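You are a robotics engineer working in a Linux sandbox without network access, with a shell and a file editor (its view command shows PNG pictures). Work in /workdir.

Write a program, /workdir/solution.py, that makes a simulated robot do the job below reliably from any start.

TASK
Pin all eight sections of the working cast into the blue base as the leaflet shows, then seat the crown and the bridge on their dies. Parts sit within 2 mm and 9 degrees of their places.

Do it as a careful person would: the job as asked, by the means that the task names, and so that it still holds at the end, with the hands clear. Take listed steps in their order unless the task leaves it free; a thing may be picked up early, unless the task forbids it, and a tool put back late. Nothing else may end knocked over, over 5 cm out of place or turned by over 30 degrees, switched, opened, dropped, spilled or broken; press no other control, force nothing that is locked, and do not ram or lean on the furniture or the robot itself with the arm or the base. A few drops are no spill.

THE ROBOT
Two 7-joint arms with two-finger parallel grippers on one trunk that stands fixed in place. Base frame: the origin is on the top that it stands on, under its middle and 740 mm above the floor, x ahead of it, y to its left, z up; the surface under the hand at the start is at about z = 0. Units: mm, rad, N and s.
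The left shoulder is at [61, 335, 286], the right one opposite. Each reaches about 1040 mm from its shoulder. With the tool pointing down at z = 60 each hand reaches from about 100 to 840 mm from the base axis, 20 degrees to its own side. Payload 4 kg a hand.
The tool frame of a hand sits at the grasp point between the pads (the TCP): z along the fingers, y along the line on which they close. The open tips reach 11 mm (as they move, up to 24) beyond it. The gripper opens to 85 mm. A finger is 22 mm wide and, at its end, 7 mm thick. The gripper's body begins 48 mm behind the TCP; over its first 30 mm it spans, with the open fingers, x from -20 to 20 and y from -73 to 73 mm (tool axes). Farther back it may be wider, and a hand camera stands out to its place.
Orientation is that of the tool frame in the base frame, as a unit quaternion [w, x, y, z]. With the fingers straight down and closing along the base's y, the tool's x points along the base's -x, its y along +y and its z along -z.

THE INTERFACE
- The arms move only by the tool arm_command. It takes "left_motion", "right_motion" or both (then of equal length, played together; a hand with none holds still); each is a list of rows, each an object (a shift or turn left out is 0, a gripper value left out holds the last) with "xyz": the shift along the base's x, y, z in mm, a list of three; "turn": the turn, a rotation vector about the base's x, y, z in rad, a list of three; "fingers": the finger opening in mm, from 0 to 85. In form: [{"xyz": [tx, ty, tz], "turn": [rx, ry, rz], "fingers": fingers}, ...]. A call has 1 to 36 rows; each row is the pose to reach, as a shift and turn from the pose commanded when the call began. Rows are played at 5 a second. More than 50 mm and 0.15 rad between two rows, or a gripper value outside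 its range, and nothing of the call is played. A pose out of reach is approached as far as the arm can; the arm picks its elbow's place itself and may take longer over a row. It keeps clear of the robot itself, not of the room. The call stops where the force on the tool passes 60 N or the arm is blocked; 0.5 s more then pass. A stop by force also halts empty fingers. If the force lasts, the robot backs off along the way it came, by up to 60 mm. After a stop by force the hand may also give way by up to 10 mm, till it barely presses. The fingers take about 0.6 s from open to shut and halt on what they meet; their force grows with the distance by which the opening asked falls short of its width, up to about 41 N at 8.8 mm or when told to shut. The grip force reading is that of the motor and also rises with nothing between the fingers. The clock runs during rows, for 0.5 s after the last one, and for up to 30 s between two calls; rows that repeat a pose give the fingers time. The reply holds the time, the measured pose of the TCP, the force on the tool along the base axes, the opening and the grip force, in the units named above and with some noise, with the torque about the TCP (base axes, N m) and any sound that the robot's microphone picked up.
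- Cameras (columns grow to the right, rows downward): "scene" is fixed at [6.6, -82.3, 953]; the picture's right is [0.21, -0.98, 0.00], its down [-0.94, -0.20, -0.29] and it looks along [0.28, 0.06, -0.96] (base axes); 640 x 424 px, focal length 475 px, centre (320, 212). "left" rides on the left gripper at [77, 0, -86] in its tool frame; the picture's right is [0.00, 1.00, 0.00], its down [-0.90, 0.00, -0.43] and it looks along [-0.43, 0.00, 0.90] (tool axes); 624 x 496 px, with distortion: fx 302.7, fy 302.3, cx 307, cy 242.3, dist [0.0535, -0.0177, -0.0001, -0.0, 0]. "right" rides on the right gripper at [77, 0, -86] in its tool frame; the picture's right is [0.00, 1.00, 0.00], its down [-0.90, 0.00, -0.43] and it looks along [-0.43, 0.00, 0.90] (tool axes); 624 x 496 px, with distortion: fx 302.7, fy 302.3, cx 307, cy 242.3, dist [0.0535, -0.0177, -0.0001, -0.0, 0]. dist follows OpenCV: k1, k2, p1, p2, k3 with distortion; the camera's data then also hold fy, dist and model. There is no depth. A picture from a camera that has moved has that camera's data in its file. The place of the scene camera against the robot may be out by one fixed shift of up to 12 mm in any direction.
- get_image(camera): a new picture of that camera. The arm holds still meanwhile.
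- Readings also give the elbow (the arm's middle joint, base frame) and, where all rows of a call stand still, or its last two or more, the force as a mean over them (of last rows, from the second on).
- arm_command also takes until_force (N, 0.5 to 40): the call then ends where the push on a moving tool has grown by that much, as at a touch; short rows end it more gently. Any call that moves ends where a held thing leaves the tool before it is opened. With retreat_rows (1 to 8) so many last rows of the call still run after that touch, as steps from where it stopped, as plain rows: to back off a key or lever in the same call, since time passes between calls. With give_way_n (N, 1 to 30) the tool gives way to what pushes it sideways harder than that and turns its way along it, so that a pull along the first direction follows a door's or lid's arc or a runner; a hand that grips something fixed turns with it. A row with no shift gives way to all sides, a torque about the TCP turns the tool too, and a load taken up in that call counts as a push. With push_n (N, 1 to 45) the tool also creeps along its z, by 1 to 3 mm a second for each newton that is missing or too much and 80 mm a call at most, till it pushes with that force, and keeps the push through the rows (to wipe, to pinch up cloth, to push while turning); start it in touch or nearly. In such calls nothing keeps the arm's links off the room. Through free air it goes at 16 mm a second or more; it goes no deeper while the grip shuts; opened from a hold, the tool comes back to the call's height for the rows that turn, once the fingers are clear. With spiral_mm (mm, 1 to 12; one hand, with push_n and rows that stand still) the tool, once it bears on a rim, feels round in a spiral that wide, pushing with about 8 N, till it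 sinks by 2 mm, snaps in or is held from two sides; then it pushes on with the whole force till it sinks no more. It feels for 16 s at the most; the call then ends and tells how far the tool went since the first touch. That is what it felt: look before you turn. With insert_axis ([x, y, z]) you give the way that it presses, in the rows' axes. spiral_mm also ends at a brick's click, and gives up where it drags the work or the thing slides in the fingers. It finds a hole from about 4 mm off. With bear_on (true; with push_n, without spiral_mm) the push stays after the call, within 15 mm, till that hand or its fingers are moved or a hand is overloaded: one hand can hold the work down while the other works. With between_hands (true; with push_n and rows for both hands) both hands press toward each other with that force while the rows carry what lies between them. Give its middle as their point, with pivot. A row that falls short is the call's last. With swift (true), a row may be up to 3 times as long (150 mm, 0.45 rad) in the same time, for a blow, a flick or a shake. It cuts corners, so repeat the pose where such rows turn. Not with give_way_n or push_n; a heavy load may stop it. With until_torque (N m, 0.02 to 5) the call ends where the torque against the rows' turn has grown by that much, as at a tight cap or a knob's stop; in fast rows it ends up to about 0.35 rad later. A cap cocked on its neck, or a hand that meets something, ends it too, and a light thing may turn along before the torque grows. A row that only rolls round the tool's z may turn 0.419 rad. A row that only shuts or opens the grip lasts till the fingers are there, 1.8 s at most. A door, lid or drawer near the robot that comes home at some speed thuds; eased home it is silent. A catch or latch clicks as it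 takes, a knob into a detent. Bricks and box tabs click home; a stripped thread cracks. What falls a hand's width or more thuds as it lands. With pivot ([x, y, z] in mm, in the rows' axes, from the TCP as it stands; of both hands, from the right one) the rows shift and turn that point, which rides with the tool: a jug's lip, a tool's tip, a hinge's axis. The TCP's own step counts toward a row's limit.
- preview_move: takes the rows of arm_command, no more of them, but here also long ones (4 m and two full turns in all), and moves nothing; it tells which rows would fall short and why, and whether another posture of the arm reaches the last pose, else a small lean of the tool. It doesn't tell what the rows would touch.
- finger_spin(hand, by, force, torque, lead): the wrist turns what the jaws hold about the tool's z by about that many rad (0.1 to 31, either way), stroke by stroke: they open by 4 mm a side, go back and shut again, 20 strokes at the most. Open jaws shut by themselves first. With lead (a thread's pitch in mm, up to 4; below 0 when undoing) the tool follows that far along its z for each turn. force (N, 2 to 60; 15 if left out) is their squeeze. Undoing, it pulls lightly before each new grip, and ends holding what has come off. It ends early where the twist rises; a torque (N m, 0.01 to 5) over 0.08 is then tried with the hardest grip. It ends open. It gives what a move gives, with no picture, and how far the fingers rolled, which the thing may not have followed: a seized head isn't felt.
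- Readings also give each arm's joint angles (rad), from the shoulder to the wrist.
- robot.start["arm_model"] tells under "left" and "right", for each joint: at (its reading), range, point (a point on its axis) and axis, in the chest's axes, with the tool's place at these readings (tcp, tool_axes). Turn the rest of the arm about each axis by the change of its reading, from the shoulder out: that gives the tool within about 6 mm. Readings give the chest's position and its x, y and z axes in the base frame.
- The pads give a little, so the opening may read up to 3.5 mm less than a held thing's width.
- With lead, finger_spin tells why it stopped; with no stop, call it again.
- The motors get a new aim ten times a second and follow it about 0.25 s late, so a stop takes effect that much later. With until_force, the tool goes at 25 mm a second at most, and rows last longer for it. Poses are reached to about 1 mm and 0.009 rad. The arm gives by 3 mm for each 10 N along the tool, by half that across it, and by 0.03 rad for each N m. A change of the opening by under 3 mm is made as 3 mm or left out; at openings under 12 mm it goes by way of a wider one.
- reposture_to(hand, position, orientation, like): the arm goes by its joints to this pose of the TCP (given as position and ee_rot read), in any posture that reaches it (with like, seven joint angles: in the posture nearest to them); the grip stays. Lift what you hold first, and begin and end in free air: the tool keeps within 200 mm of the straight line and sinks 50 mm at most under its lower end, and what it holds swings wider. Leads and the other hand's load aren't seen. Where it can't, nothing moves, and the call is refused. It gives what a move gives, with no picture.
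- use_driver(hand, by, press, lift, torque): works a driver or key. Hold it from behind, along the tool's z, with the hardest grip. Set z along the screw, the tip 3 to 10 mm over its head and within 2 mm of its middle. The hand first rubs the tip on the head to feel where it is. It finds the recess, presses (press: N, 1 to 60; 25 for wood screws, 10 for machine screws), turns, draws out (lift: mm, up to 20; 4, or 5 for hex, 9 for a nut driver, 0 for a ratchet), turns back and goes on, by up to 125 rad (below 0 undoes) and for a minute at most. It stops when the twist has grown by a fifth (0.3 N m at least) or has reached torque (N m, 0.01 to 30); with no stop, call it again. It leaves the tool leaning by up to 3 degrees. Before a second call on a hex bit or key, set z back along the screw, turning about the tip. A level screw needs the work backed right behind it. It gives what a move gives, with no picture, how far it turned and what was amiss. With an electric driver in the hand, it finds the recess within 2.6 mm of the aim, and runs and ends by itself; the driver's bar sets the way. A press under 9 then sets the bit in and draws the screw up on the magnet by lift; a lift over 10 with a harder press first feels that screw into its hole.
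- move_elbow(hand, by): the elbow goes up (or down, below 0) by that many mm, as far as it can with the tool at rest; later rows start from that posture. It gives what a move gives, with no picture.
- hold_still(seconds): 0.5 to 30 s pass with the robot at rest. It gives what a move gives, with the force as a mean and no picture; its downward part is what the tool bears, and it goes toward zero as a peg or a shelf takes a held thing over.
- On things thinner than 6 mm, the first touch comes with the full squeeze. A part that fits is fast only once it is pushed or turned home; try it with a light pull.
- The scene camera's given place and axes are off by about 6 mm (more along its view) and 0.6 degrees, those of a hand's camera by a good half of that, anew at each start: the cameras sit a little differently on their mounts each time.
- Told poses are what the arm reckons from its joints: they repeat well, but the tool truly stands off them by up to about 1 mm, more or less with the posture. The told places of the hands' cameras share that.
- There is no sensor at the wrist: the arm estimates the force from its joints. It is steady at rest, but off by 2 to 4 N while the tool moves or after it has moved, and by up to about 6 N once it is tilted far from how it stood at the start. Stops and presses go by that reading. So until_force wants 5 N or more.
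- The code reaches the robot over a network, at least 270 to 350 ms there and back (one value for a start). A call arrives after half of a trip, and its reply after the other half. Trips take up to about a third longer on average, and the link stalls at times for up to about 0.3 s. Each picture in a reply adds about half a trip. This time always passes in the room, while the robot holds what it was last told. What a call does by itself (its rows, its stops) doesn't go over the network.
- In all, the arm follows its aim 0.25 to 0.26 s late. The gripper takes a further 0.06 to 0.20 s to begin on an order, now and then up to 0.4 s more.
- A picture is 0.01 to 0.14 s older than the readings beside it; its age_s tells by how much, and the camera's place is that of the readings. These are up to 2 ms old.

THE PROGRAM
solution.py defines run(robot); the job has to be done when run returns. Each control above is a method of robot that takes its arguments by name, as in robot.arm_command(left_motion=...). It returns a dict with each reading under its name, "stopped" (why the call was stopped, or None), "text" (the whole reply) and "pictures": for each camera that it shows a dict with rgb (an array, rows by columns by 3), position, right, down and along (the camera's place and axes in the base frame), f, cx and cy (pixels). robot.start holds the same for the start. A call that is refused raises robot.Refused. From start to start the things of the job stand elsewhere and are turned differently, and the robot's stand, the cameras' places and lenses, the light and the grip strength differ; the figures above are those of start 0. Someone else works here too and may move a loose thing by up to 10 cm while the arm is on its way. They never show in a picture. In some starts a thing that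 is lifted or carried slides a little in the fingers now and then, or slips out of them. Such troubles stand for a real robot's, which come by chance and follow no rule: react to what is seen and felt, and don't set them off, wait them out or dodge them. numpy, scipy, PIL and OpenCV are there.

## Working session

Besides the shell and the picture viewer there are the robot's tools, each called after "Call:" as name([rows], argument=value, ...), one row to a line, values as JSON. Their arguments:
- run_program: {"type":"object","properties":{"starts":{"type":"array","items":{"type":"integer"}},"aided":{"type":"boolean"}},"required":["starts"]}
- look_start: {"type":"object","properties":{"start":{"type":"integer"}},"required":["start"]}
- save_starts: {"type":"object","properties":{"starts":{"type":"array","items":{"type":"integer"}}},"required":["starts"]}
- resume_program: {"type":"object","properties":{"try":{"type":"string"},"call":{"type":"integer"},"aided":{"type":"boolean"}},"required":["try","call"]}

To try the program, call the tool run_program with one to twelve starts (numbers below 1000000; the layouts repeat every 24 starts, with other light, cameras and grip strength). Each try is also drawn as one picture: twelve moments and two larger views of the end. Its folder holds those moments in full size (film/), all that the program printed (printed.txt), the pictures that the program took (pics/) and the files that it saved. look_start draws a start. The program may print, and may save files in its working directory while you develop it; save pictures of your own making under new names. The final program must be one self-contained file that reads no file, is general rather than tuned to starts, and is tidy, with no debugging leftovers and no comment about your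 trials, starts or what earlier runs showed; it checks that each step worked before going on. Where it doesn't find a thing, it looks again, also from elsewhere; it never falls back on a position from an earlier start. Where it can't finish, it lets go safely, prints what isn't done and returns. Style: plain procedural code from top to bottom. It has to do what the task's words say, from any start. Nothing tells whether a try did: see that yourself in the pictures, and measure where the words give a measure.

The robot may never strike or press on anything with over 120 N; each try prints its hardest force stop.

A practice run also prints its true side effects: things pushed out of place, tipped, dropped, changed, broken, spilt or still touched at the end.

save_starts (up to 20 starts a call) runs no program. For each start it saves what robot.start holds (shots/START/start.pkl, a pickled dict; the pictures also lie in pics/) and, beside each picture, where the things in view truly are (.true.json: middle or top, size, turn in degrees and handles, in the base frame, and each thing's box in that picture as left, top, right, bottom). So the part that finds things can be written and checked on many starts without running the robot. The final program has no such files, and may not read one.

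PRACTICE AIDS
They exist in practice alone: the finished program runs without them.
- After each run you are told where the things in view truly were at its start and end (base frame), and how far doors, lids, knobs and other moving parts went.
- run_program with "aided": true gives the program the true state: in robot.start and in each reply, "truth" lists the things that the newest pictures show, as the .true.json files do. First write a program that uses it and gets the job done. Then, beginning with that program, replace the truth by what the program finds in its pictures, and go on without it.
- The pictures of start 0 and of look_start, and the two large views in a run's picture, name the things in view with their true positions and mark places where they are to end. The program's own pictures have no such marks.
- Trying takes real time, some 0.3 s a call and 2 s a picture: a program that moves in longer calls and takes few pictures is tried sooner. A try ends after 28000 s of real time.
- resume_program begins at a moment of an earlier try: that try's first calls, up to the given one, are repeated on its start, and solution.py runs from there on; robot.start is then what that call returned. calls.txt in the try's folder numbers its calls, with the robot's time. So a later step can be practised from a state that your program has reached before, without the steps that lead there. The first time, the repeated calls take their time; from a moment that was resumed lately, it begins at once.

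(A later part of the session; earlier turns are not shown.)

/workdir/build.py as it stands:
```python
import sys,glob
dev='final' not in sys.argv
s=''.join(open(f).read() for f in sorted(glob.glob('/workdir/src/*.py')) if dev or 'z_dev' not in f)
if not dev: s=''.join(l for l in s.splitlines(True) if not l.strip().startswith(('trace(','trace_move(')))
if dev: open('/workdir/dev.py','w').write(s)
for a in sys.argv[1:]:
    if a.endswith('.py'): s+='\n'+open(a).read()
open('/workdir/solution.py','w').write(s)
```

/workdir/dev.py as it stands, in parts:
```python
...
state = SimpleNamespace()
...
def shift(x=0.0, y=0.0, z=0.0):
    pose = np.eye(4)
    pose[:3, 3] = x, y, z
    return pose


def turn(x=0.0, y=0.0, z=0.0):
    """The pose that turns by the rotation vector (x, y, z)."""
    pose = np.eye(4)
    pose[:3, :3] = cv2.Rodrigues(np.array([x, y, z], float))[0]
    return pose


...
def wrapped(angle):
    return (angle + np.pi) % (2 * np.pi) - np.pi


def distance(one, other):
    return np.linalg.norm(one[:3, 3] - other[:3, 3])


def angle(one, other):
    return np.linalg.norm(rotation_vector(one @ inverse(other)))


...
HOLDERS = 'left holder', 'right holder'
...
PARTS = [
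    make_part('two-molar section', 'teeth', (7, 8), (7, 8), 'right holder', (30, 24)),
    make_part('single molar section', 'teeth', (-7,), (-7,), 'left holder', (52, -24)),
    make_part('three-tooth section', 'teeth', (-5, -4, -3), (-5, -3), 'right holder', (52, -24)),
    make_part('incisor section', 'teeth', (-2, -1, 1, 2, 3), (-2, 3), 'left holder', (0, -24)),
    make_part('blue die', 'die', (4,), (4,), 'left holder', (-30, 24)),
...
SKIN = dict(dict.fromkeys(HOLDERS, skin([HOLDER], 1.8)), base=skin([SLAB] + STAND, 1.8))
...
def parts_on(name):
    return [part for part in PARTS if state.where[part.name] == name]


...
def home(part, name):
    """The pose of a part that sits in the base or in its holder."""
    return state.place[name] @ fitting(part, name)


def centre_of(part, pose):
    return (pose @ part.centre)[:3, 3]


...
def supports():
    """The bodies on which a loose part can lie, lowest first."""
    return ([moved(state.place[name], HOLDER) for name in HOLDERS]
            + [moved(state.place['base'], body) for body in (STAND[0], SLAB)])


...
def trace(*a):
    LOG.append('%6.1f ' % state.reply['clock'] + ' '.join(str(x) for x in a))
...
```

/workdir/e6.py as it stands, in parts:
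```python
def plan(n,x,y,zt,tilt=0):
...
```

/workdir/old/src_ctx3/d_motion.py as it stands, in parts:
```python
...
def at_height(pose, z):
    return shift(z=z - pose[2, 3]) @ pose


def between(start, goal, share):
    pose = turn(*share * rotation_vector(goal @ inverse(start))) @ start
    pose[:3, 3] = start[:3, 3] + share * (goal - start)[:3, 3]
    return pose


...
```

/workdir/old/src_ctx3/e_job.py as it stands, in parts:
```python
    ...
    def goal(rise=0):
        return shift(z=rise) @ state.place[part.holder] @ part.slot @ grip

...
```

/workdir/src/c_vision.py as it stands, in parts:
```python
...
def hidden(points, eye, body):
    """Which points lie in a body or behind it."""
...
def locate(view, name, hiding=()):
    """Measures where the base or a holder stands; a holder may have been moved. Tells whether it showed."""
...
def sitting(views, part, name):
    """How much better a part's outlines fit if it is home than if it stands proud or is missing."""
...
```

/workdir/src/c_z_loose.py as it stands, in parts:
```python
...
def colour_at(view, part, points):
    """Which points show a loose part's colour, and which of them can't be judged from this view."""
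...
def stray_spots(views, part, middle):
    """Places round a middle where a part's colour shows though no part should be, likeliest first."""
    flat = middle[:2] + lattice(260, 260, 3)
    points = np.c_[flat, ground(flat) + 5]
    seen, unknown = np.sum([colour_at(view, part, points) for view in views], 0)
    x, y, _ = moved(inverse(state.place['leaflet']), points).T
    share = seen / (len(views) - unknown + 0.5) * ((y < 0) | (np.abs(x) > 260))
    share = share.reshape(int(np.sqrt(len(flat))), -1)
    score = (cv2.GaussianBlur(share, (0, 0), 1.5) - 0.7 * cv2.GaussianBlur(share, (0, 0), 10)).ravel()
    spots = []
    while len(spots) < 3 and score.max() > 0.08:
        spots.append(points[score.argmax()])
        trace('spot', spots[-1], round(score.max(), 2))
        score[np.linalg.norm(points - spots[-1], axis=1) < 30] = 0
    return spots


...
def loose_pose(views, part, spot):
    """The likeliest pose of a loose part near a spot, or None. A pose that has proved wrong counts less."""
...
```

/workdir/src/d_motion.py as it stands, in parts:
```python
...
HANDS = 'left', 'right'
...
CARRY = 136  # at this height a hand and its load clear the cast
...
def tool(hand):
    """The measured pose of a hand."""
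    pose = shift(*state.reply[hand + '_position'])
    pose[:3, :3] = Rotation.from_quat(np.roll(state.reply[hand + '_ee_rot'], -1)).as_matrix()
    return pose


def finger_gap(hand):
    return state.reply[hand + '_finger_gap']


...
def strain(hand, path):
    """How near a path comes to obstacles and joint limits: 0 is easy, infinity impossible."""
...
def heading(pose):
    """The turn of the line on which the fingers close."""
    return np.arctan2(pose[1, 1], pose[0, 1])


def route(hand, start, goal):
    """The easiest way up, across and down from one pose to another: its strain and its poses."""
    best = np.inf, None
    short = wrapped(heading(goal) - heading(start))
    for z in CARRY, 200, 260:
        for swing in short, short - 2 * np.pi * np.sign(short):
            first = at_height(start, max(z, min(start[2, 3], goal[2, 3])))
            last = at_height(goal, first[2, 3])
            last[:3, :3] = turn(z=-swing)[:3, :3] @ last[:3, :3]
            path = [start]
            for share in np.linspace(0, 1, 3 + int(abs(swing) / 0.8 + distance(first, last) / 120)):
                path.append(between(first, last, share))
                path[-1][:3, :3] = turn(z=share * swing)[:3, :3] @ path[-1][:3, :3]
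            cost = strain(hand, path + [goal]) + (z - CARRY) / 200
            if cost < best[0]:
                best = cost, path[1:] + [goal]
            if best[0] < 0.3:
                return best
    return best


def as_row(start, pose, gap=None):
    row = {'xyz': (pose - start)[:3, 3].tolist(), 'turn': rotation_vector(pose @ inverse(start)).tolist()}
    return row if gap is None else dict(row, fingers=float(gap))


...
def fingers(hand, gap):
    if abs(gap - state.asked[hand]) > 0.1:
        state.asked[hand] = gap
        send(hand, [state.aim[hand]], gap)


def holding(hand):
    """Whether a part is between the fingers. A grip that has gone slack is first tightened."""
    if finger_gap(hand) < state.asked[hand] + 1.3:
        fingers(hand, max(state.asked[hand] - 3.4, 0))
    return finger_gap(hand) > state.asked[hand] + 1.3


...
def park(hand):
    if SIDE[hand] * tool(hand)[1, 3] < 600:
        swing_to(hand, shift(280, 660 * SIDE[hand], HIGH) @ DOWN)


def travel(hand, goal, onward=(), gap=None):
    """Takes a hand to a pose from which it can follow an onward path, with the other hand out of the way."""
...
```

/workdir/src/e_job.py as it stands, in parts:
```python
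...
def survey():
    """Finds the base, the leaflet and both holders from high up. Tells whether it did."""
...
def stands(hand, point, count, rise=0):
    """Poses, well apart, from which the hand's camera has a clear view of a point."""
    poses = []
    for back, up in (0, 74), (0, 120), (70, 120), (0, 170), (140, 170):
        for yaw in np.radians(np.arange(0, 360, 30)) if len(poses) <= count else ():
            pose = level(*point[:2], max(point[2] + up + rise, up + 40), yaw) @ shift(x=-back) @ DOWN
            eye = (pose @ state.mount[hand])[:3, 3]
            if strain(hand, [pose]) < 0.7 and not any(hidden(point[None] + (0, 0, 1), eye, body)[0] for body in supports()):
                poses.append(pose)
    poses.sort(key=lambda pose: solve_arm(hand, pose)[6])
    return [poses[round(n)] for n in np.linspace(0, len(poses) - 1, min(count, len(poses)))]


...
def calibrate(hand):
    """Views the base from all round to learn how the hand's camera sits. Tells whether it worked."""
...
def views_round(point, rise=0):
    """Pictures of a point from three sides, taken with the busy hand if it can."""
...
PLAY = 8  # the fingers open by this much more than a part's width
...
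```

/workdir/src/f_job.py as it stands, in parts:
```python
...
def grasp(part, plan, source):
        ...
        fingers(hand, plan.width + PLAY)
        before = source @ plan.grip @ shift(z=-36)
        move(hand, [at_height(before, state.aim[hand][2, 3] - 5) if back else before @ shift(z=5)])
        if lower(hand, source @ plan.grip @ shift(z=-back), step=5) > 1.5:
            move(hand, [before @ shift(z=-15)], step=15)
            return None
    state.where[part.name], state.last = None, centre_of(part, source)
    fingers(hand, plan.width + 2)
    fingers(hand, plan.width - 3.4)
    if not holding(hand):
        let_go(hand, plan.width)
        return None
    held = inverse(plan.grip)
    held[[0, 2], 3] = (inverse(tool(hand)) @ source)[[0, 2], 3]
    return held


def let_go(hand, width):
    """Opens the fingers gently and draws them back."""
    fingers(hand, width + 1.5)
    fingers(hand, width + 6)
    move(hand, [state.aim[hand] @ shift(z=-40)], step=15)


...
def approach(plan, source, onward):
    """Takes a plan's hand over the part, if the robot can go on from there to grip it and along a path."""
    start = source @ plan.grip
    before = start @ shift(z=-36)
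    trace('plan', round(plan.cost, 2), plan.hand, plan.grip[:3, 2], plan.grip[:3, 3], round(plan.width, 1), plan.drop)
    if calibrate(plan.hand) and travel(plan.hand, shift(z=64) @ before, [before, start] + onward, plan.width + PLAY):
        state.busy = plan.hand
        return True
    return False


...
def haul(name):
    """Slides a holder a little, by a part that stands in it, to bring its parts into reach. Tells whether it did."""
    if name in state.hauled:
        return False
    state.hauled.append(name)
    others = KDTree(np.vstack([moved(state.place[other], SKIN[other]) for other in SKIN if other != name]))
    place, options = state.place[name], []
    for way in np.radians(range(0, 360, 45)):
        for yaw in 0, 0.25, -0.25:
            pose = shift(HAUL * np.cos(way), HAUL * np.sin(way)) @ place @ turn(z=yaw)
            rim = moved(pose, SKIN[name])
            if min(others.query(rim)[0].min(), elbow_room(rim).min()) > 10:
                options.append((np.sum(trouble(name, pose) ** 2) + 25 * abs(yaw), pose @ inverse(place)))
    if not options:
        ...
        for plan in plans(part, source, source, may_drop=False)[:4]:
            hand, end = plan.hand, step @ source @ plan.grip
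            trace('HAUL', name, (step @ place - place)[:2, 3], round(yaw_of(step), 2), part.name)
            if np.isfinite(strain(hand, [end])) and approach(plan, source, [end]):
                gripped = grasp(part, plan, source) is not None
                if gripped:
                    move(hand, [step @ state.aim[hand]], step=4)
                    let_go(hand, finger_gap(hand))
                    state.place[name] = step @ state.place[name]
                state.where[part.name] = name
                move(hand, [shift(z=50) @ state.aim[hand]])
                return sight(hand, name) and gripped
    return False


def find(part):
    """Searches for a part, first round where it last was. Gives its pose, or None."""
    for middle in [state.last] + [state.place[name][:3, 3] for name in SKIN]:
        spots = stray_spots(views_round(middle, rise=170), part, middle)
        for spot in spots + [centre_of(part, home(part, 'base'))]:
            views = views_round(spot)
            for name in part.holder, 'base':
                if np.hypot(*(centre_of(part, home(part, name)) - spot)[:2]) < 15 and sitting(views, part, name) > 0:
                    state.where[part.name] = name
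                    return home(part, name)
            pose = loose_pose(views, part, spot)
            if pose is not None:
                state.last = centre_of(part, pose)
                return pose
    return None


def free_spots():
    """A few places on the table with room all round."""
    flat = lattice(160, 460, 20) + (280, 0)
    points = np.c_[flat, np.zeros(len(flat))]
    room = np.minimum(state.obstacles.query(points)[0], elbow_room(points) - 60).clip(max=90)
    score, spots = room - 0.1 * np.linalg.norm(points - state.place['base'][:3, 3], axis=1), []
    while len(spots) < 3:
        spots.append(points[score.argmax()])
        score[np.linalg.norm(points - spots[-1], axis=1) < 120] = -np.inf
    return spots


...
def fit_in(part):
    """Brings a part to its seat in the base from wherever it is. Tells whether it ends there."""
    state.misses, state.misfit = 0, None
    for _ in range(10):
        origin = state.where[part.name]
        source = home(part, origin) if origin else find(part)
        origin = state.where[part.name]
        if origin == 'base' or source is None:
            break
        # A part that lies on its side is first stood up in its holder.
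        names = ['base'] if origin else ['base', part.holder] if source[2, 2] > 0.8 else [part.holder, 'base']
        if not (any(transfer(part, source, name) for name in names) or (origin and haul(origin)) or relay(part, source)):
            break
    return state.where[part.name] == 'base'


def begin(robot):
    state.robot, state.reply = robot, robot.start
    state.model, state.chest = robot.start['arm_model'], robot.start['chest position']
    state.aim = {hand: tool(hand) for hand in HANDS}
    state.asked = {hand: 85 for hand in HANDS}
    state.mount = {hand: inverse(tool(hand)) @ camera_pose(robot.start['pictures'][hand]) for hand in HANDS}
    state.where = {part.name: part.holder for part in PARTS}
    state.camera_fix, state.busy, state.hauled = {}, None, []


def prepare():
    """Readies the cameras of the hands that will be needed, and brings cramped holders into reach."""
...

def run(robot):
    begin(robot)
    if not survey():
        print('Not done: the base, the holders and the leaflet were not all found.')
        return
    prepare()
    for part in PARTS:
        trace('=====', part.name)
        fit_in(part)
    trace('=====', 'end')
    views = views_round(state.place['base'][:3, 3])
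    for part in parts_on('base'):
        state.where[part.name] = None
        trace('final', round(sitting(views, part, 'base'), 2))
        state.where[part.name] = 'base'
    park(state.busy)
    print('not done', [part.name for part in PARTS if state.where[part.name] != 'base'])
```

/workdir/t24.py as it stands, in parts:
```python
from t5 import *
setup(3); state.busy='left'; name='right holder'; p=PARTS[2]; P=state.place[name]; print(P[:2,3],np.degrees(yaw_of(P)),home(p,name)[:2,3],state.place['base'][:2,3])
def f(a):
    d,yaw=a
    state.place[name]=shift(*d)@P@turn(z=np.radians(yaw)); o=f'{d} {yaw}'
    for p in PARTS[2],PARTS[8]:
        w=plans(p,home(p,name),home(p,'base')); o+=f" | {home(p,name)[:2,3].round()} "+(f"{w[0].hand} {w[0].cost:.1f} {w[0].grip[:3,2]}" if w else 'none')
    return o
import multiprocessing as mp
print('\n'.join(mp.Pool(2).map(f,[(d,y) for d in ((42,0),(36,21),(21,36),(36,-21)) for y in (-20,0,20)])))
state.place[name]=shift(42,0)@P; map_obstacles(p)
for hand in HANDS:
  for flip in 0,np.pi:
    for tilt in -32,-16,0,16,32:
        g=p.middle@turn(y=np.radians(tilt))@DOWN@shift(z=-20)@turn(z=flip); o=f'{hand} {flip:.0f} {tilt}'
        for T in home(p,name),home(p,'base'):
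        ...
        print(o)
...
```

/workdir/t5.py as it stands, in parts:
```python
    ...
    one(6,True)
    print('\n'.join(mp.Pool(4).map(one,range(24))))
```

```bash
cd /workdir && cp -r src old/src_ctx6 && python - <<'E'
import re
def sub(f,a,b):
    s=open(f).read(); assert s.count(a)==1,(f,a,s.count(a)); open(f,'w').write(s.replace(a,b))
D='src/d_motion.py'; E='src/e_job.py'; F='src/f_job.py'; C='src/c_vision.py'; Z='src/c_z_loose.py'
s=open(D).read(); i=s.index('def route('); j=s.index('def as_row')
s=s[:i]+'''def crossing(first, last, swing, bow):
    """Poses on the way from one to another that swing round the upright by so much and bow aside by so much."""
    way = (last - first)[:2, 3]
    aside = bow * np.array([-way[1], way[0]]) / (np.linalg.norm(way) + 1)
    last = last.copy()
    last[:3, :3] = turn(z=-swing)[:3, :3] @ last[:3, :3]
    path = []
    for share in np.linspace(0, 1, 3 + 3 * bool(bow) + int(abs(swing) / 0.8 + distance(first, last) / 90)):
        path.append(shift(*aside * np.sin(np.pi * share)) @ between(first, last, share))
        path[-1][:3, :3] = turn(z=share * swing)[:3, :3] @ path[-1][:3, :3]
    return path


def route(hand, start, goal):
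    """The easiest way up, across and down from one pose to another: its strain and its poses."""
    best = np.inf, None
    short = wrapped(heading(goal) - heading(start))
    for z, bow in (CARRY, 0), (200, 0), (CARRY, 45), (CARRY, -45), (260, 0), (200, 60), (200, -60):
        detour = (z - CARRY) / 200 + abs(bow) / 120
        z = max(z, min(start[2, 3], goal[2, 3]))
        for swing in short, short - 2 * np.pi * np.sign(short):
            if best[0] > detour + 0.3:
                path = crossing(at_height(start, z), at_height(goal, z), swing, bow) + [goal]
                best = min(best, (detour + strain(hand, [start] + path), path), key=lambda item: item[0])
    return best


'''+s[j:]
open(D,'w').write(s)
sub(D,'''    if finger_gap(hand) < state.asked[hand] + 1.3:
        fingers(hand, max(state.asked[hand] - 3.4, 0))
    return finger_gap(hand) > state.asked[hand] + 1.3
''','''    if state.loaded and finger_gap(hand) < state.asked[hand] + 1.3:
        fingers(hand, max(state.asked[hand] - 3.4, 0))
        state.loaded = finger_gap(hand) > state.asked[hand] + 1.3
    return state.loaded
''')
sub(F,'''    fingers(hand, plan.width - 3.4)
''','''    fingers(hand, plan.width - 3.4)
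    state.loaded = True
''')
sub(F,'''    """Opens the fingers gently and draws them back."""
''','''    """Opens the fingers gently and draws them back."""
    state.loaded = False
''')
sub(F,"state.camera_fix, state.busy, state.hauled = {}, None, []","state.camera_fix, state.busy, state.loaded, state.hauled = {}, None, False, []")
sub(E,'''            if strain(hand, [pose]) < 0.7 and not any(hidden(point[None] + (0, 0, 1), eye, body)[0] for body in supports()):
''','''            blocked = not rise and any(hidden(point[None] + (0, 0, 1), eye, body)[0] for body in supports())
            if not blocked and strain(hand, [pose]) < 0.7:
''')
sub(F,'''    if calibrate(plan.hand) and travel(plan.hand, shift(z=64) @ before, [before, start] + onward, plan.width + PLAY):
''','''    over = min((shift(z=z) @ before for z in (64, 48, 32)), key=lambda pose: np.floor(strain(plan.hand, [pose])))
    if calibrate(plan.hand) and travel(plan.hand, over, [before, start] + onward, plan.width + PLAY):
''')
E
export OMP_NUM_THREADS=1; python build.py && python t24.py | head -13; sed -i 's/mp.Pool(4)/mp.Pool(2)/' t5.py; python t5.py
```

```text
[ 173.44 -359.29] -95.0 [ 144.85 -408.99] [ 195.5 -153.5]
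(42, 0) -20 | [ 172. -396.] none | [ 216. -302.] left 2.6 [ 0.  0. -1.]
(42, 0) 0 | [ 187. -409.] left 3.2 [ 0.14 -0.   -0.99] | [ 196. -305.] left 3.8 [ 0.  0. -1.]
(42, 0) 20 | [ 206. -416.] left 3.2 [ 0.14 -0.   -0.99] | [ 179. -315.] left 4.2 [ 0.01 -0.28 -0.96]
(36, 21) -20 | [ 166. -375.] none | [ 210. -281.] left 2.6 [ 0.  0. -1.]
(36, 21) 0 | [ 181. -388.] none | [ 190. -284.] left 3.8 [ 0.  0. -1.]
(36, 21) 20 | [ 200. -395.] left 3.1 [ 0.14 -0.   -0.99] | [ 173. -294.] left 4.2 [ 0.01 -0.28 -0.96]
(21, 36) -20 | [ 151. -360.] none | [ 195. -266.] left 2.8 [ 0.  0. -1.]
(21, 36) 0 | [ 166. -373.] none | [ 175. -269.] left 3.8 [ 0.  0. -1.]
(21, 36) 20 | [ 185. -380.] none | [ 158. -279.] left 4.2 [ 0.01 -0.28 -0.96]
(36, -21) -20 | [ 166. -417.] none | [ 210. -323.] left 2.9 [ 0.  0. -1.]
(36, -21) 0 | [ 181. -430.] left 3.5 [ 0.28 -0.01 -0.96] | [ 190. -326.] left 4.0 [ 0.01 -0.14 -0.99]
(36, -21) 20 | [ 200. -437.] left 4.1 [ 0.53 -0.04 -0.85] | [ 173. -336.] left 4.2 [ 0.01 -0.28 -0.96]
two-molar section [0.18 0.03 3.46] 14.7 0.0 1.88
single molar section [-0.02  0.02  1.98] 14.6 0.0 1.07
three-tooth section [ 0.22 -0.41  7.35] 15.4 0.0 3.79
incisor section [ 0.38 -4.41  1.98] 19.2 0.0 3.16
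blue die [8.36 0.09 1.98] 14.7 0.0 1.8
toothless section [1.54 0.06 4.92] 14.7 5.6 2.46
green die [0.02 0.12 4.15] 14.8 5.6 2.45
red die [-1.52  0.12  4.12] 14.8 5.6 2.48
bridge [ 1.68 -0.26 15.88] 12.0 0.0 2.58
crown [ 2.23 -0.   15.88] 11.7 1.3 2.34
 0 l +0 1.4  l +0 1.1  l +0 1.6  r +0 3.3  r +0 1.8  l +0 2.5  r +0 2.4  r +0 1.9  r +8 3.2  r +0 2.3  13
 1 l +0 1.4  r +0 1.7  r +0 1.6  r +0 2.9  r-16 3.3  r +0 2.3  r-16 3.6  r +0 1.9  r +0 2.6  r -8 2.8  12
 2 l+16 2.4  l +0 1.5  l+16 2.9  l +0 2.7  l +0 1.8  l +8 3.1  l +0 1.8  l +8 2.3     NONE   l +0 2.3  13
 3 l +8 2.9  l +0 1.1     NONE   l +0 2.7  l +0 1.8     NONE   l -8 2.2  l+16 3.7     NONE   l +0 2.3  16
 4 r +0 1.4  l +0 1.9  r +0 3.1  l +0 3.3  l +0 1.8  r +0 2.5  l +0 2.4  l+16 3.0  r -8 3.6  l +0 2.9  14
 5 l +8 1.9  l +0x2.0  l+16 2.7  l +0 2.7  l +0 1.8  l +8 2.5  l +0 1.8  l +0 1.9  l +0 2.6  l +0 2.3  15
 6 l +8 1.9  l +0 1.1  l+32 3.8  l +0 3.2  l +0 1.8  l +8 2.5  r +0 2.4  l +0 2.5  l +0 2.6  l +0 2.3  13
 7 r +0 1.4  l +0 1.7  r +0 2.7  l +0 3.3  l +0 1.8  r +0 2.5  l +0 2.6  l +8 2.3  l +8 3.0  l +0 2.3  15
 8 l+16 2.5  l +0 1.1  l +8 2.6  l +0 2.7  l +0 1.8  l +0 2.4  l +0 1.8  l +8 2.3  l +0 2.6  l +0 2.3  15
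 9 l+16 2.4  l +0 1.1  l+32 4.5  l +0 2.7  l +0 1.8     NONE   l +0 1.8  l +8 2.3     NONE   l +0 2.3  16
10 r +0 1.5  r +0 1.1  r +0 2.7  l +0 3.3  l +0 1.8  l+16 3.3  l +0 1.8  l +8 2.7  l +8 3.7  l +0 2.3  17
11 r +0 1.5  l +0 1.7  r +0 3.0  l +0 3.3  l +0 1.8  r -8 2.9  l +0 2.4  l +8 2.9  r-16 4.0  r +0 2.3  14
12 l +0 1.4  l +0 1.1  l +8 2.3  l +0 2.7  l +0 1.8  l +0 2.2  l +0 1.8  l +0 1.9  l +0 2.6  l +0 2.3  18
13 r -8 1.9  r +0 1.1  l+24 3.7  l +0 2.7  l +0 1.8  l+16 2.8  l +0 1.8  l +8 2.5  l +8 3.0  l +0 2.3  17
14 l +0 1.6  l +0 1.1     NONE   l +0 2.7  l +0 1.8  l +0 2.6  l +0 1.8  l +0 1.9  l +0 2.6  l +0 2.3  16
15 r +0 1.7  l +0 1.7  r +0 2.6  l +0 3.3  l +0 1.8  l+16 2.8  l +0 1.8  r +0 2.5  l +8 3.6  l +0 2.3  15
16 r +0 1.4  l +0x4.6  l+16 2.8  l +0 3.4  l +0 1.8  r +0 2.5  l +0 2.4  l +0 1.9  l +0 2.7  l +0 2.8  15
17 l +0 2.0  l +0 1.1     NONE   l +0 2.7  l +0 1.8  l+16 3.2  l -8 2.2  l +0 1.9  l +0 2.6  l +0 2.3  14
18 l +0 1.4  r -8 2.3  r +0 1.6  r-23 3.7  l +0 2.5  l +0 1.9  r-24 4.0  r +0 1.9  r +0 2.6  r-16 3.3  12
19 l +0 1.4  l +0 1.1  l +0 2.5  l +0 2.7  l +0 1.8  l +0 2.1  l +0 1.8  l-16 3.7  l +0 2.6  l +0 2.3  15
20 l +0 1.4  r +0 1.7  r +0 1.6  r-23 3.7  l +0 2.9  l +0 1.9  r-16 3.4  r +0 1.9  r +0 2.6  r -8 2.8  15
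21 r +0 2.0  r +0 1.1  l+16 3.3  l +0 2.9  l +0 1.8  l +8 2.5  l +0 1.8  l +8 2.4  l +0 2.6  l +0 2.3  13
22 l +0 1.4  l+16 2.1  r +0 2.2  r-23 3.7  l +0 2.4  l +0 1.9  l +0 2.2  r +0 2.5  r +0 2.6  r -8 2.7  15
23 r +0 1.4  l +0 1.7  r +0 2.6  l +0 3.3  l +0 1.8  r +0 2.5  l +0 2.4  l +8 2.3  l +8 3.0  l +0 2.3  13
```

```bash
cd /workdir && python - <<'E'
def sub(f,a,b):
    s=open(f).read(); assert s.count(a)==1,(f,a,s.count(a)); open(f,'w').write(s.replace(a,b))
D='src/d_motion.py'; E='src/e_job.py'; F='src/f_job.py'; C='src/c_vision.py'; Z='src/c_z_loose.py'
s=open(F).read(); i=s.index('def find('); j=s.index('def free_spots')
s=s[:i]+'''def find(part):
    """Searches for a part, first round where it last was. Gives its pose, or None."""
    for middle in [state.last] + [state.place[name][:3, 3] for name in SKIN]:
        views = views_round(middle, rise=170)
        for name in HOLDERS if views else ():
            locate(views[0], name)
        for spot in stray_spots(views, part, middle) + [centre_of(part, home(part, 'base'))]:
            views = views_round(spot)
            pose = loose_pose(views, part, spot)
            for name in part.holder, 'base':
                seat = home(part, name)
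                there = pose is not None and distance(pose, seat) < 1 and angle(pose, seat) < 0.1
                if there or (np.hypot(*(centre_of(part, seat) - spot)[:2]) < 15 and sitting(views, part, name) > 0):
                    state.where[part.name] = name
                    return seat
            if pose is not None:
                state.last = centre_of(part, pose)
                return pose
    return None


'''+s[j:]
i=s.index('def run(')
s=s[:i]+'''def fit_all(parts):
    """Seats parts in turn, looks at the result from several sides, and tries once more with what isn't home."""
    for part in parts:
        trace('=====', part.name)
        fit_in(part)
    trace('=====', 'end')
    views = views_round(state.place['base'][:3, 3])
    for part in parts:
        if state.where[part.name] == 'base':
            state.where[part.name], state.last = None, centre_of(part, home(part, 'base'))
            trace('final', round(sitting(views, part, 'base'), 2))
            if sitting(views, part, 'base') > -0.03:
                state.where[part.name] = 'base'
        fit_in(part)


def run(robot):
    begin(robot)
    if not survey():
        print('Not done: the base, the holders and the leaflet were not all found.')
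        return
    prepare()
    fit_all([part for part in PARTS if part.kind != 'cap'])
    pinned = {tooth for part in parts_on('base') for tooth in part.teeth}
    fit_all([part for part in PARTS if part.kind == 'cap' and pinned.issuperset(part.teeth)])
    for hand in HANDS:
        park(hand)
    missing = [part.name for part in PARTS if state.where[part.name] != 'base']
    print('Not seated: ' + ', '.join(missing) if missing else 'All sections, the bridge and the crown are seated.')
'''
open(F,'w').write(s)
sub(F,'''        source = home(part, origin) if origin else find(part)
        origin = state.where[part.name]
''','''        source = home(part, origin) if origin else find(part)
        origin = state.where[part.name]
''')
sub(F,'''    if name in state.hauled:
        return False
    state.hauled.append(name)
''','''    if name in state.hauled:
        return False
''')
sub(F,'''                    state.place[name] = step @ state.place[name]
''','''                    state.place[name] = step @ state.place[name]
                    state.hauled.append(name)
''')
sub(Z,'''    seen, unknown = np.sum([colour_at(view, part, points) for view in views], 0)
''','''    seen, unknown = np.reshape([colour_at(view, part, points) for view in views], (-1, 2, len(flat))).sum(0)
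''')
E
cat > exp/slip.py <<'E'

_fit_in = fit_in; HOOK = SimpleNamespace(part=None, done=set(), rng=None, rows=0)
def fit_in(part):
    if HOOK.rng is None: HOOK.rng = np.random.default_rng(int(abs(state.robot.start['left_position'][0] * 10 + state.robot.start['right_position'][1] * 1000)) + SEED)
    HOOK.part = part if part.name not in HOOK.done and HOOK.rng.random() < SHARE else None
    HOOK.done.add(part.name)
    return _fit_in(part)
_send = send
def send(hand, poses, gap=None, **options):
    import sys
    if HOOK.part and state.loaded and gap is None and not options and len(poses) > 5 and sys._getframe(2).f_code.co_name == 'carry':
        k = HOOK.rng.integers(0, len(poses) - 2)
        poses = poses[:k + 3]; wide = state.asked[hand] + 12
        rows = [as_row(state.aim[hand], pose, wide if n >= k else None) for n, pose in enumerate(poses)]
        state.reply = state.robot.arm_command(**{hand + '_motion': rows}); state.aim[hand] = poses[-1]
        trace('HOOK', tool(hand)[:3, 3].round())
        HOOK.part = None
        _send(hand, [state.aim[hand]], state.asked[hand])
        return 'slipped'
    return _send(hand, poses, gap, **options)
SEED, SHARE = 0, 0.5
E
python build.py exp/slip.py && python -c "import solution"
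```

```text
(no output)
```

```bash
cd /workdir && python - <<'E'
def sub(f,a,b):
    s=open(f).read(); assert s.count(a)==1,(f,a,s.count(a)); open(f,'w').write(s.replace(a,b))
F='src/f_job.py'
sub(F,'''        views = views_round(middle, rise=170)
        for name in HOLDERS if views else ():
            locate(views[0], name)
        for spot in stray_spots(views, part, middle) + [centre_of(part, home(part, 'base'))]:
''','''        for spot in stray_spots(views_round(middle, rise=170), part, middle) + [centre_of(part, home(part, 'base'))]:
''')
E
python build.py exp/slip.py && python -c "import solution"
```

```text
(no output)
```

Call:
run_program(starts=[0,3,4,7,8,12,18,19], aided=true)

```text
start 0: the program ran to its end; ended at 4115 s after 1688 calls; force stops 0; side effects: none; picture: runs/027_start0/film.png
truly, at the start (base frame, mm): green-tipped die middle [195.0, 184.0, 23.0], turned -97.0 degrees; incisor section middle [186.0, 132.0, 26.0], turned -97.0 degrees; single molar section middle [183.0, 80.0, 24.0], turned -97.0 degrees; blue-tipped die middle [240.0, 156.0, 23.0], turned -97.0 degrees; zirconia bridge middle [246.0, -199.0, 32.0], turned -80.0 degrees; toothless section middle [254.0, -249.0, 20.0], turned -80.0 degrees; three-tooth section middle [263.0, -300.0, 26.0], turned -80.0 degrees; red-tipped die middle [296.0, -211.0, 23.0], turned -80.0 degrees; two-molar section middle [306.0, -270.0, 24.0], turned -80.0 degrees; leaflet middle [489.0, -43.0, 133.0], turned -87.0 degrees; die holder middle [278.0, -245.0, 17.0], turned -80.0 degrees; die holder middle [213.0, 129.0, 17.0], turned -97.0 degrees; die hardener bottle middle [562.0, -440.0, 55.0], turned -96.0 degrees
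truly, at the end (base frame, mm): green-tipped die middle [200.0, 46.0, 6.0], turned -86.0 degrees; incisor section middle [87.0, 31.0, 11.0], turned 134.0 degrees; single molar section middle [263.0, -69.0, 68.0], turned -177.0 degrees; blue-tipped die middle [234.0, -124.0, 67.0], turned -28.0 degrees; metal crown middle [233.0, 97.0, 32.0], turned -97.0 degrees; zirconia bridge middle [246.0, -198.0, 32.0], turned -80.0 degrees; toothless section middle [242.0, -128.0, 64.0], turned -19.0 degrees; three-tooth section middle [234.0, -77.0, 70.0], turned -150.0 degrees; red-tipped die middle [350.0, -145.0, 5.0], turned -25.0 degrees; two-molar section middle [269.0, -132.0, 68.0], turned -3.0 degrees; dowel pins box middle [542.0, -570.0, 25.0], turned -87.0 degrees
Not seated: incisor section, green die, red die, bridge, crown

start 3: the program ran to its end; ended at 1398 s after 578 calls; force stops 0; side effects: none; picture: runs/027_start3/film.png
truly, at the start (base frame, mm): green-tipped die middle [190.0, 129.0, 23.0], turned -119.0 degrees; incisor section middle [163.0, 84.0, 26.0], turned -119.0 degrees; single molar section middle [140.0, 38.0, 24.0], turned -119.0 degrees; blue-tipped die middle [222.0, 87.0, 23.0], turned -119.0 degrees; metal crown middle [193.0, 34.0, 32.0], turned -119.0 degrees; zirconia bridge middle [156.0, -306.0, 32.0], turned -95.0 degrees; red-tipped die middle [201.0, -332.0, 23.0], turned -95.0 degrees; two-molar section middle [195.0, -391.0, 24.0], turned -95.0 degrees; dowel pins box middle [492.0, -620.0, 25.0], turned -87.0 degrees; die hardener bottle middle [512.0, -490.0, 55.0], turned -96.0 degrees; leaflet middle [393.0, -213.0, 133.0], turned -91.0 degrees
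truly, at the end (base frame, mm): green-tipped die middle [201.0, -180.0, 67.0], turned -10.0 degrees; incisor section middle [171.0, -154.0, 70.0], turned -83.0 degrees; single molar section middle [213.0, -119.0, 68.0], turned -177.0 degrees; blue-tipped die middle [184.0, -174.0, 67.0], turned -28.0 degrees; metal crown middle [201.0, -120.0, 82.0], turned -171.0 degrees; zirconia bridge middle [193.0, -309.0, 32.0], turned -92.0 degrees; toothless section middle [191.0, -360.0, 20.0], turned -92.0 degrees; three-tooth section middle [132.0, -352.0, 8.0], turned 133.0 degrees; red-tipped die middle [201.0, -120.0, 67.0], turned -170.0 degrees; two-molar section middle [206.0, -264.0, 8.0], turned -32.0 degrees; dowel pins box middle [492.0, -620.0, 25.0], turned -87.0 degrees; die hardener bottle middle [512.0, -490.0, 55.0], turned -96.0 degrees
Not seated: two-molar section, three-tooth section, toothless section, bridge

start 4: the program ran to its end; ended at 1183 s after 495 calls; force stops 0; side effects: none; picture: runs/027_start4/film.png
truly, at the start (base frame, mm): green-tipped die middle [37.0, -123.0, 23.0], turned -41.0 degrees; incisor section middle [75.0, -160.0, 26.0], turned -41.0 degrees; single molar section middle [116.0, -192.0, 24.0], turned -41.0 degrees; blue-tipped die middle [85.0, -102.0, 23.0], turned -41.0 degrees; metal crown middle [131.0, -141.0, 32.0], turned -41.0 degrees; zirconia bridge middle [280.0, -409.0, 32.0], turned -10.0 degrees; toothless section middle [330.0, -418.0, 20.0], turned -10.0 degrees; three-tooth section middle [382.0, -427.0, 26.0], turned -10.0 degrees; red-tipped die middle [309.0, -365.0, 23.0], turned -10.0 degrees; two-molar section middle [368.0, -376.0, 24.0], turned -10.0 degrees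; leaflet middle [383.0, -87.0, 133.0], turned -58.0 degrees; die holder middle [335.0, -394.0, 17.0], turned -10.0 degrees; die hardener bottle middle [708.0, -197.0, 55.0], turned -51.0 degrees
truly, at the end (base frame, mm): green-tipped die middle [270.0, -197.0, 67.0], turned 35.0 degrees; incisor section middle [230.0, -200.0, 70.0], turned -38.0 degrees; single molar section middle [197.0, -138.0, 5.0], turned -43.0 degrees; blue-tipped die middle [253.0, -205.0, 67.0], turned 17.0 degrees; metal crown middle [130.0, -141.0, 32.0], turned -41.0 degrees; zirconia bridge middle [280.0, -409.0, 32.0], turned -10.0 degrees; toothless section middle [311.0, -180.0, 4.0], turned 132.0 degrees; three-tooth section middle [220.0, -172.0, 70.0], turned -106.0 degrees; red-tipped die middle [310.0, -431.0, 24.0], turned 14.0 degrees; two-molar section middle [283.0, -186.0, 68.0], turned 42.0 degrees
Not seated: single molar section, toothless section, red die, bridge, crown

start 7: the program ran to its end; ended at 3846 s after 1561 calls; force stops 0; side effects: none; picture: runs/027_start7/film.png
truly, at the start (base frame, mm): green-tipped die middle [75.0, -53.0, 23.0], turned -77.0 degrees; incisor section middle [84.0, -104.0, 26.0], turned -77.0 degrees; single molar section middle [98.0, -154.0, 24.0], turned -77.0 degrees; blue-tipped die middle [127.0, -64.0, 23.0], turned -77.0 degrees; zirconia bridge middle [352.0, -330.0, 32.0], turned -31.0 degrees; toothless section middle [396.0, -357.0, 20.0], turned -31.0 degrees; three-tooth section middle [441.0, -384.0, 26.0], turned -31.0 degrees; red-tipped die middle [395.0, -300.0, 23.0], turned -31.0 degrees; two-molar section middle [446.0, -331.0, 24.0], turned -31.0 degrees; leaflet middle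 [388.0, -32.0, 133.0], turned -45.0 degrees; die holder middle [408.0, -336.0, 17.0], turned -31.0 degrees; die hardener bottle middle [709.0, -197.0, 55.0], turned -51.0 degrees
truly, at the end (base frame, mm): green-tipped die middle [270.0, -197.0, 67.0], turned 35.0 degrees; incisor section middle [258.0, -420.0, 11.0], turned 58.0 degrees; single molar section middle [109.0, -185.0, 5.0], turned 69.0 degrees; blue-tipped die middle [253.0, -205.0, 67.0], turned 16.0 degrees; metal crown middle [140.0, -122.0, 32.0], turned -77.0 degrees; zirconia bridge middle [262.0, -201.0, 82.0], turned 25.0 degrees; toothless section middle [261.0, -202.0, 64.0], turned 26.0 degrees; three-tooth section middle [220.0, -172.0, 70.0], turned -105.0 degrees; red-tipped die middle [296.0, -224.0, 8.0], turned -162.0 degrees; two-molar section middle [283.0, -186.0, 68.0], turned 42.0 degrees
Not seated: single molar section, incisor section, red die, crown

start 8: the program ran to its end; ended at 1884 s after 779 calls; force stops 0; side effects: none; picture: runs/027_start8/film.png
truly, at the start (base frame, mm): green-tipped die middle [164.0, -23.0, 23.0], turned -73.0 degrees; incisor section middle [176.0, -73.0, 26.0], turned -73.0 degrees; single molar section middle [194.0, -122.0, 24.0], turned -73.0 degrees; blue-tipped die middle [216.0, -30.0, 23.0], turned -73.0 degrees; metal crown middle [234.0, -87.0, 32.0], turned -73.0 degrees; zirconia bridge middle [262.0, -308.0, 32.0], turned -114.0 degrees; toothless section middle [241.0, -355.0, 20.0], turned -114.0 degrees; three-tooth section middle [219.0, -402.0, 26.0], turned -114.0 degrees; red-tipped die middle [297.0, -347.0, 23.0], turned -114.0 degrees; two-molar section middle [272.0, -401.0,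 24.0], turned -114.0 degrees; die hardener bottle middle [562.0, -540.0, 55.0], turned -96.0 degrees; dowel pins box middle [542.0, -670.0, 25.0], turned -87.0 degrees; leaflet middle [466.0, -237.0, 133.0], turned -87.0 degrees; die holder middle [263.0, -364.0, 17.0], turned -114.0 degrees; die holder middle [202.0, -65.0, 17.0], turned -73.0 degrees
truly, at the end (base frame, mm): green-tipped die middle [252.0, -230.0, 67.0], turned -9.0 degrees; incisor section middle [221.0, -204.0, 70.0], turned -83.0 degrees; single molar section middle [263.0, -169.0, 68.0], turned -177.0 degrees; blue-tipped die middle [176.0, 100.0, 4.0], turned -86.0 degrees; zirconia bridge middle [262.0, -308.0, 32.0], turned -114.0 degrees; toothless section middle [256.0, -266.0, 7.0], turned -71.0 degrees; three-tooth section middle [163.0, -451.0, 8.0], turned -173.0 degrees; red-tipped die middle [251.0, -170.0, 67.0], turned -171.0 degrees; two-molar section middle [269.0, -232.0, 68.0], turned -3.0 degrees; dowel pins box middle [542.0, -670.0, 25.0], turned -87.0 degrees
Not seated: three-tooth section, blue die, toothless section, bridge, crown

start 12: the program ran to its end; ended at 5523 s after 2310 calls; force stops 0; side effects: none; picture: runs/027_start12/film.png
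truly, at the start (base frame, mm): green-tipped die middle [129.0, -9.0, 23.0], turned -69.0 degrees; incisor section middle [145.0, -59.0, 26.0], turned -69.0 degrees; single molar section middle [167.0, -106.0, 24.0], turned -69.0 degrees; blue-tipped die middle [182.0, -12.0, 23.0], turned -69.0 degrees; zirconia bridge middle [223.0, -327.0, 32.0], turned -9.0 degrees; toothless section middle [273.0, -336.0, 20.0], turned -9.0 degrees; three-tooth section middle [325.0, -344.0, 26.0], turned -9.0 degrees; red-tipped die middle [252.0, -283.0, 23.0], turned -9.0 degrees; two-molar section middle [311.0, -293.0, 24.0], turned -9.0 degrees; leaflet middle [422.0, -30.0, 133.0], turned -43.0 degrees; die hardener bottle middle [709.0, -197.0, 55.0], turned -51.0 degrees; die holder middle [277.0, -312.0, 17.0], turned -9.0 degrees
truly, at the end (base frame, mm): 
Not seated: two-molar section, three-tooth section, incisor section, toothless section, bridge, crown

start 18: the program ran to its end; ended at 3536 s after 1510 calls; force stops 0; side effects: none; picture: runs/027_start18/film.png
truly, at the start (base frame, mm): green-tipped die middle [235.0, 474.0, 23.0], turned -76.0 degrees; incisor section middle [245.0, 423.0, 26.0], turned -76.0 degrees; single molar section middle [261.0, 373.0, 24.0], turned -76.0 degrees; blue-tipped die middle [287.0, 465.0, 23.0], turned -76.0 degrees; metal crown middle [302.0, 406.0, 32.0], turned -76.0 degrees; zirconia bridge middle [220.0, 112.0, 32.0], turned -120.0 degrees; toothless section middle [194.0, 68.0, 20.0], turned -120.0 degrees; three-tooth section middle [168.0, 23.0, 26.0], turned -120.0 degrees; red-tipped die middle [251.0, 70.0, 23.0], turned -120.0 degrees; two-molar section middle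 [220.0, 18.0, 24.0], turned -120.0 degrees; leaflet middle [477.0, 187.0, 133.0], turned -81.0 degrees; die holder middle [215.0, 56.0, 17.0], turned -120.0 degrees; die hardener bottle middle [562.0, -140.0, 55.0], turned -96.0 degrees; die holder middle [271.0, 430.0, 17.0], turned -76.0 degrees; dowel pins box middle [542.0, -270.0, 25.0], turned -87.0 degrees
truly, at the end (base frame, mm): green-tipped die middle [190.0, 390.0, 7.0], turned 19.0 degrees; incisor section middle [221.0, 196.0, 70.0], turned -82.0 degrees; single molar section middle [263.0, 231.0, 68.0], turned -175.0 degrees; metal crown middle [279.0, 340.0, 4.0], turned 67.0 degrees; zirconia bridge middle [220.0, 112.0, 32.0], turned -120.0 degrees; toothless section middle [277.0, 212.0, 66.0], turned 132.0 degrees; three-tooth section middle [234.0, 224.0, 70.0], turned -150.0 degrees; two-molar section middle [269.0, 169.0, 68.0], turned -3.0 degrees; die holder middle [276.0, 420.0, 17.0], turned -96.0 degrees
Not seated: toothless section, green die, bridge, crown

start 19: the program ran to its end; ended at 2196 s after 985 calls; force stops 0; side effects: none; picture: runs/027_start19/film.png
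truly, at the start (base frame, mm): green-tipped die middle [186.0, 64.0, 23.0], turned -129.0 degrees; incisor section middle [151.0, 25.0, 26.0], turned -129.0 degrees; single molar section middle [121.0, -17.0, 24.0], turned -129.0 degrees; zirconia bridge middle [134.0, -173.0, 32.0], turned -60.0 degrees; toothless section middle [159.0, -217.0, 20.0], turned -60.0 degrees; three-tooth section middle [185.0, -262.0, 26.0], turned -60.0 degrees; red-tipped die middle [185.0, -167.0, 23.0], turned -60.0 degrees; two-molar section middle [215.0, -219.0, 24.0], turned -60.0 degrees; leaflet middle [491.0, 9.0, 133.0], turned -93.0 degrees; dowel pins box middle [542.0, -570.0, 25.0], turned -87.0 degrees; die hardener bottle middle [562.0, -440.0, 55.0], turned -96.0 degrees
truly, at the end (base frame, mm): green-tipped die middle [251.0, -130.0, 67.0], turned -10.0 degrees; incisor section middle [222.0, -104.0, 70.0], turned -82.0 degrees; single molar section middle [263.0, -69.0, 68.0], turned -176.0 degrees; blue-tipped die middle [206.0, -38.0, 4.0], turned 143.0 degrees; metal crown middle [310.0, 59.0, 4.0], turned -49.0 degrees; zirconia bridge middle [133.0, -173.0, 32.0], turned -60.0 degrees; toothless section middle [241.0, 164.0, 4.0], turned -176.0 degrees; three-tooth section middle [234.0, -77.0, 70.0], turned -150.0 degrees; red-tipped die middle [252.0, -70.0, 67.0], turned -170.0 degrees; two-molar section middle [269.0, -132.0, 68.0], turned -3.0 degrees; dowel pins box middle [542.0, -570.0, 25.0], turned -87.0 degrees
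Not seated: blue die, toothless section, bridge, crown
```

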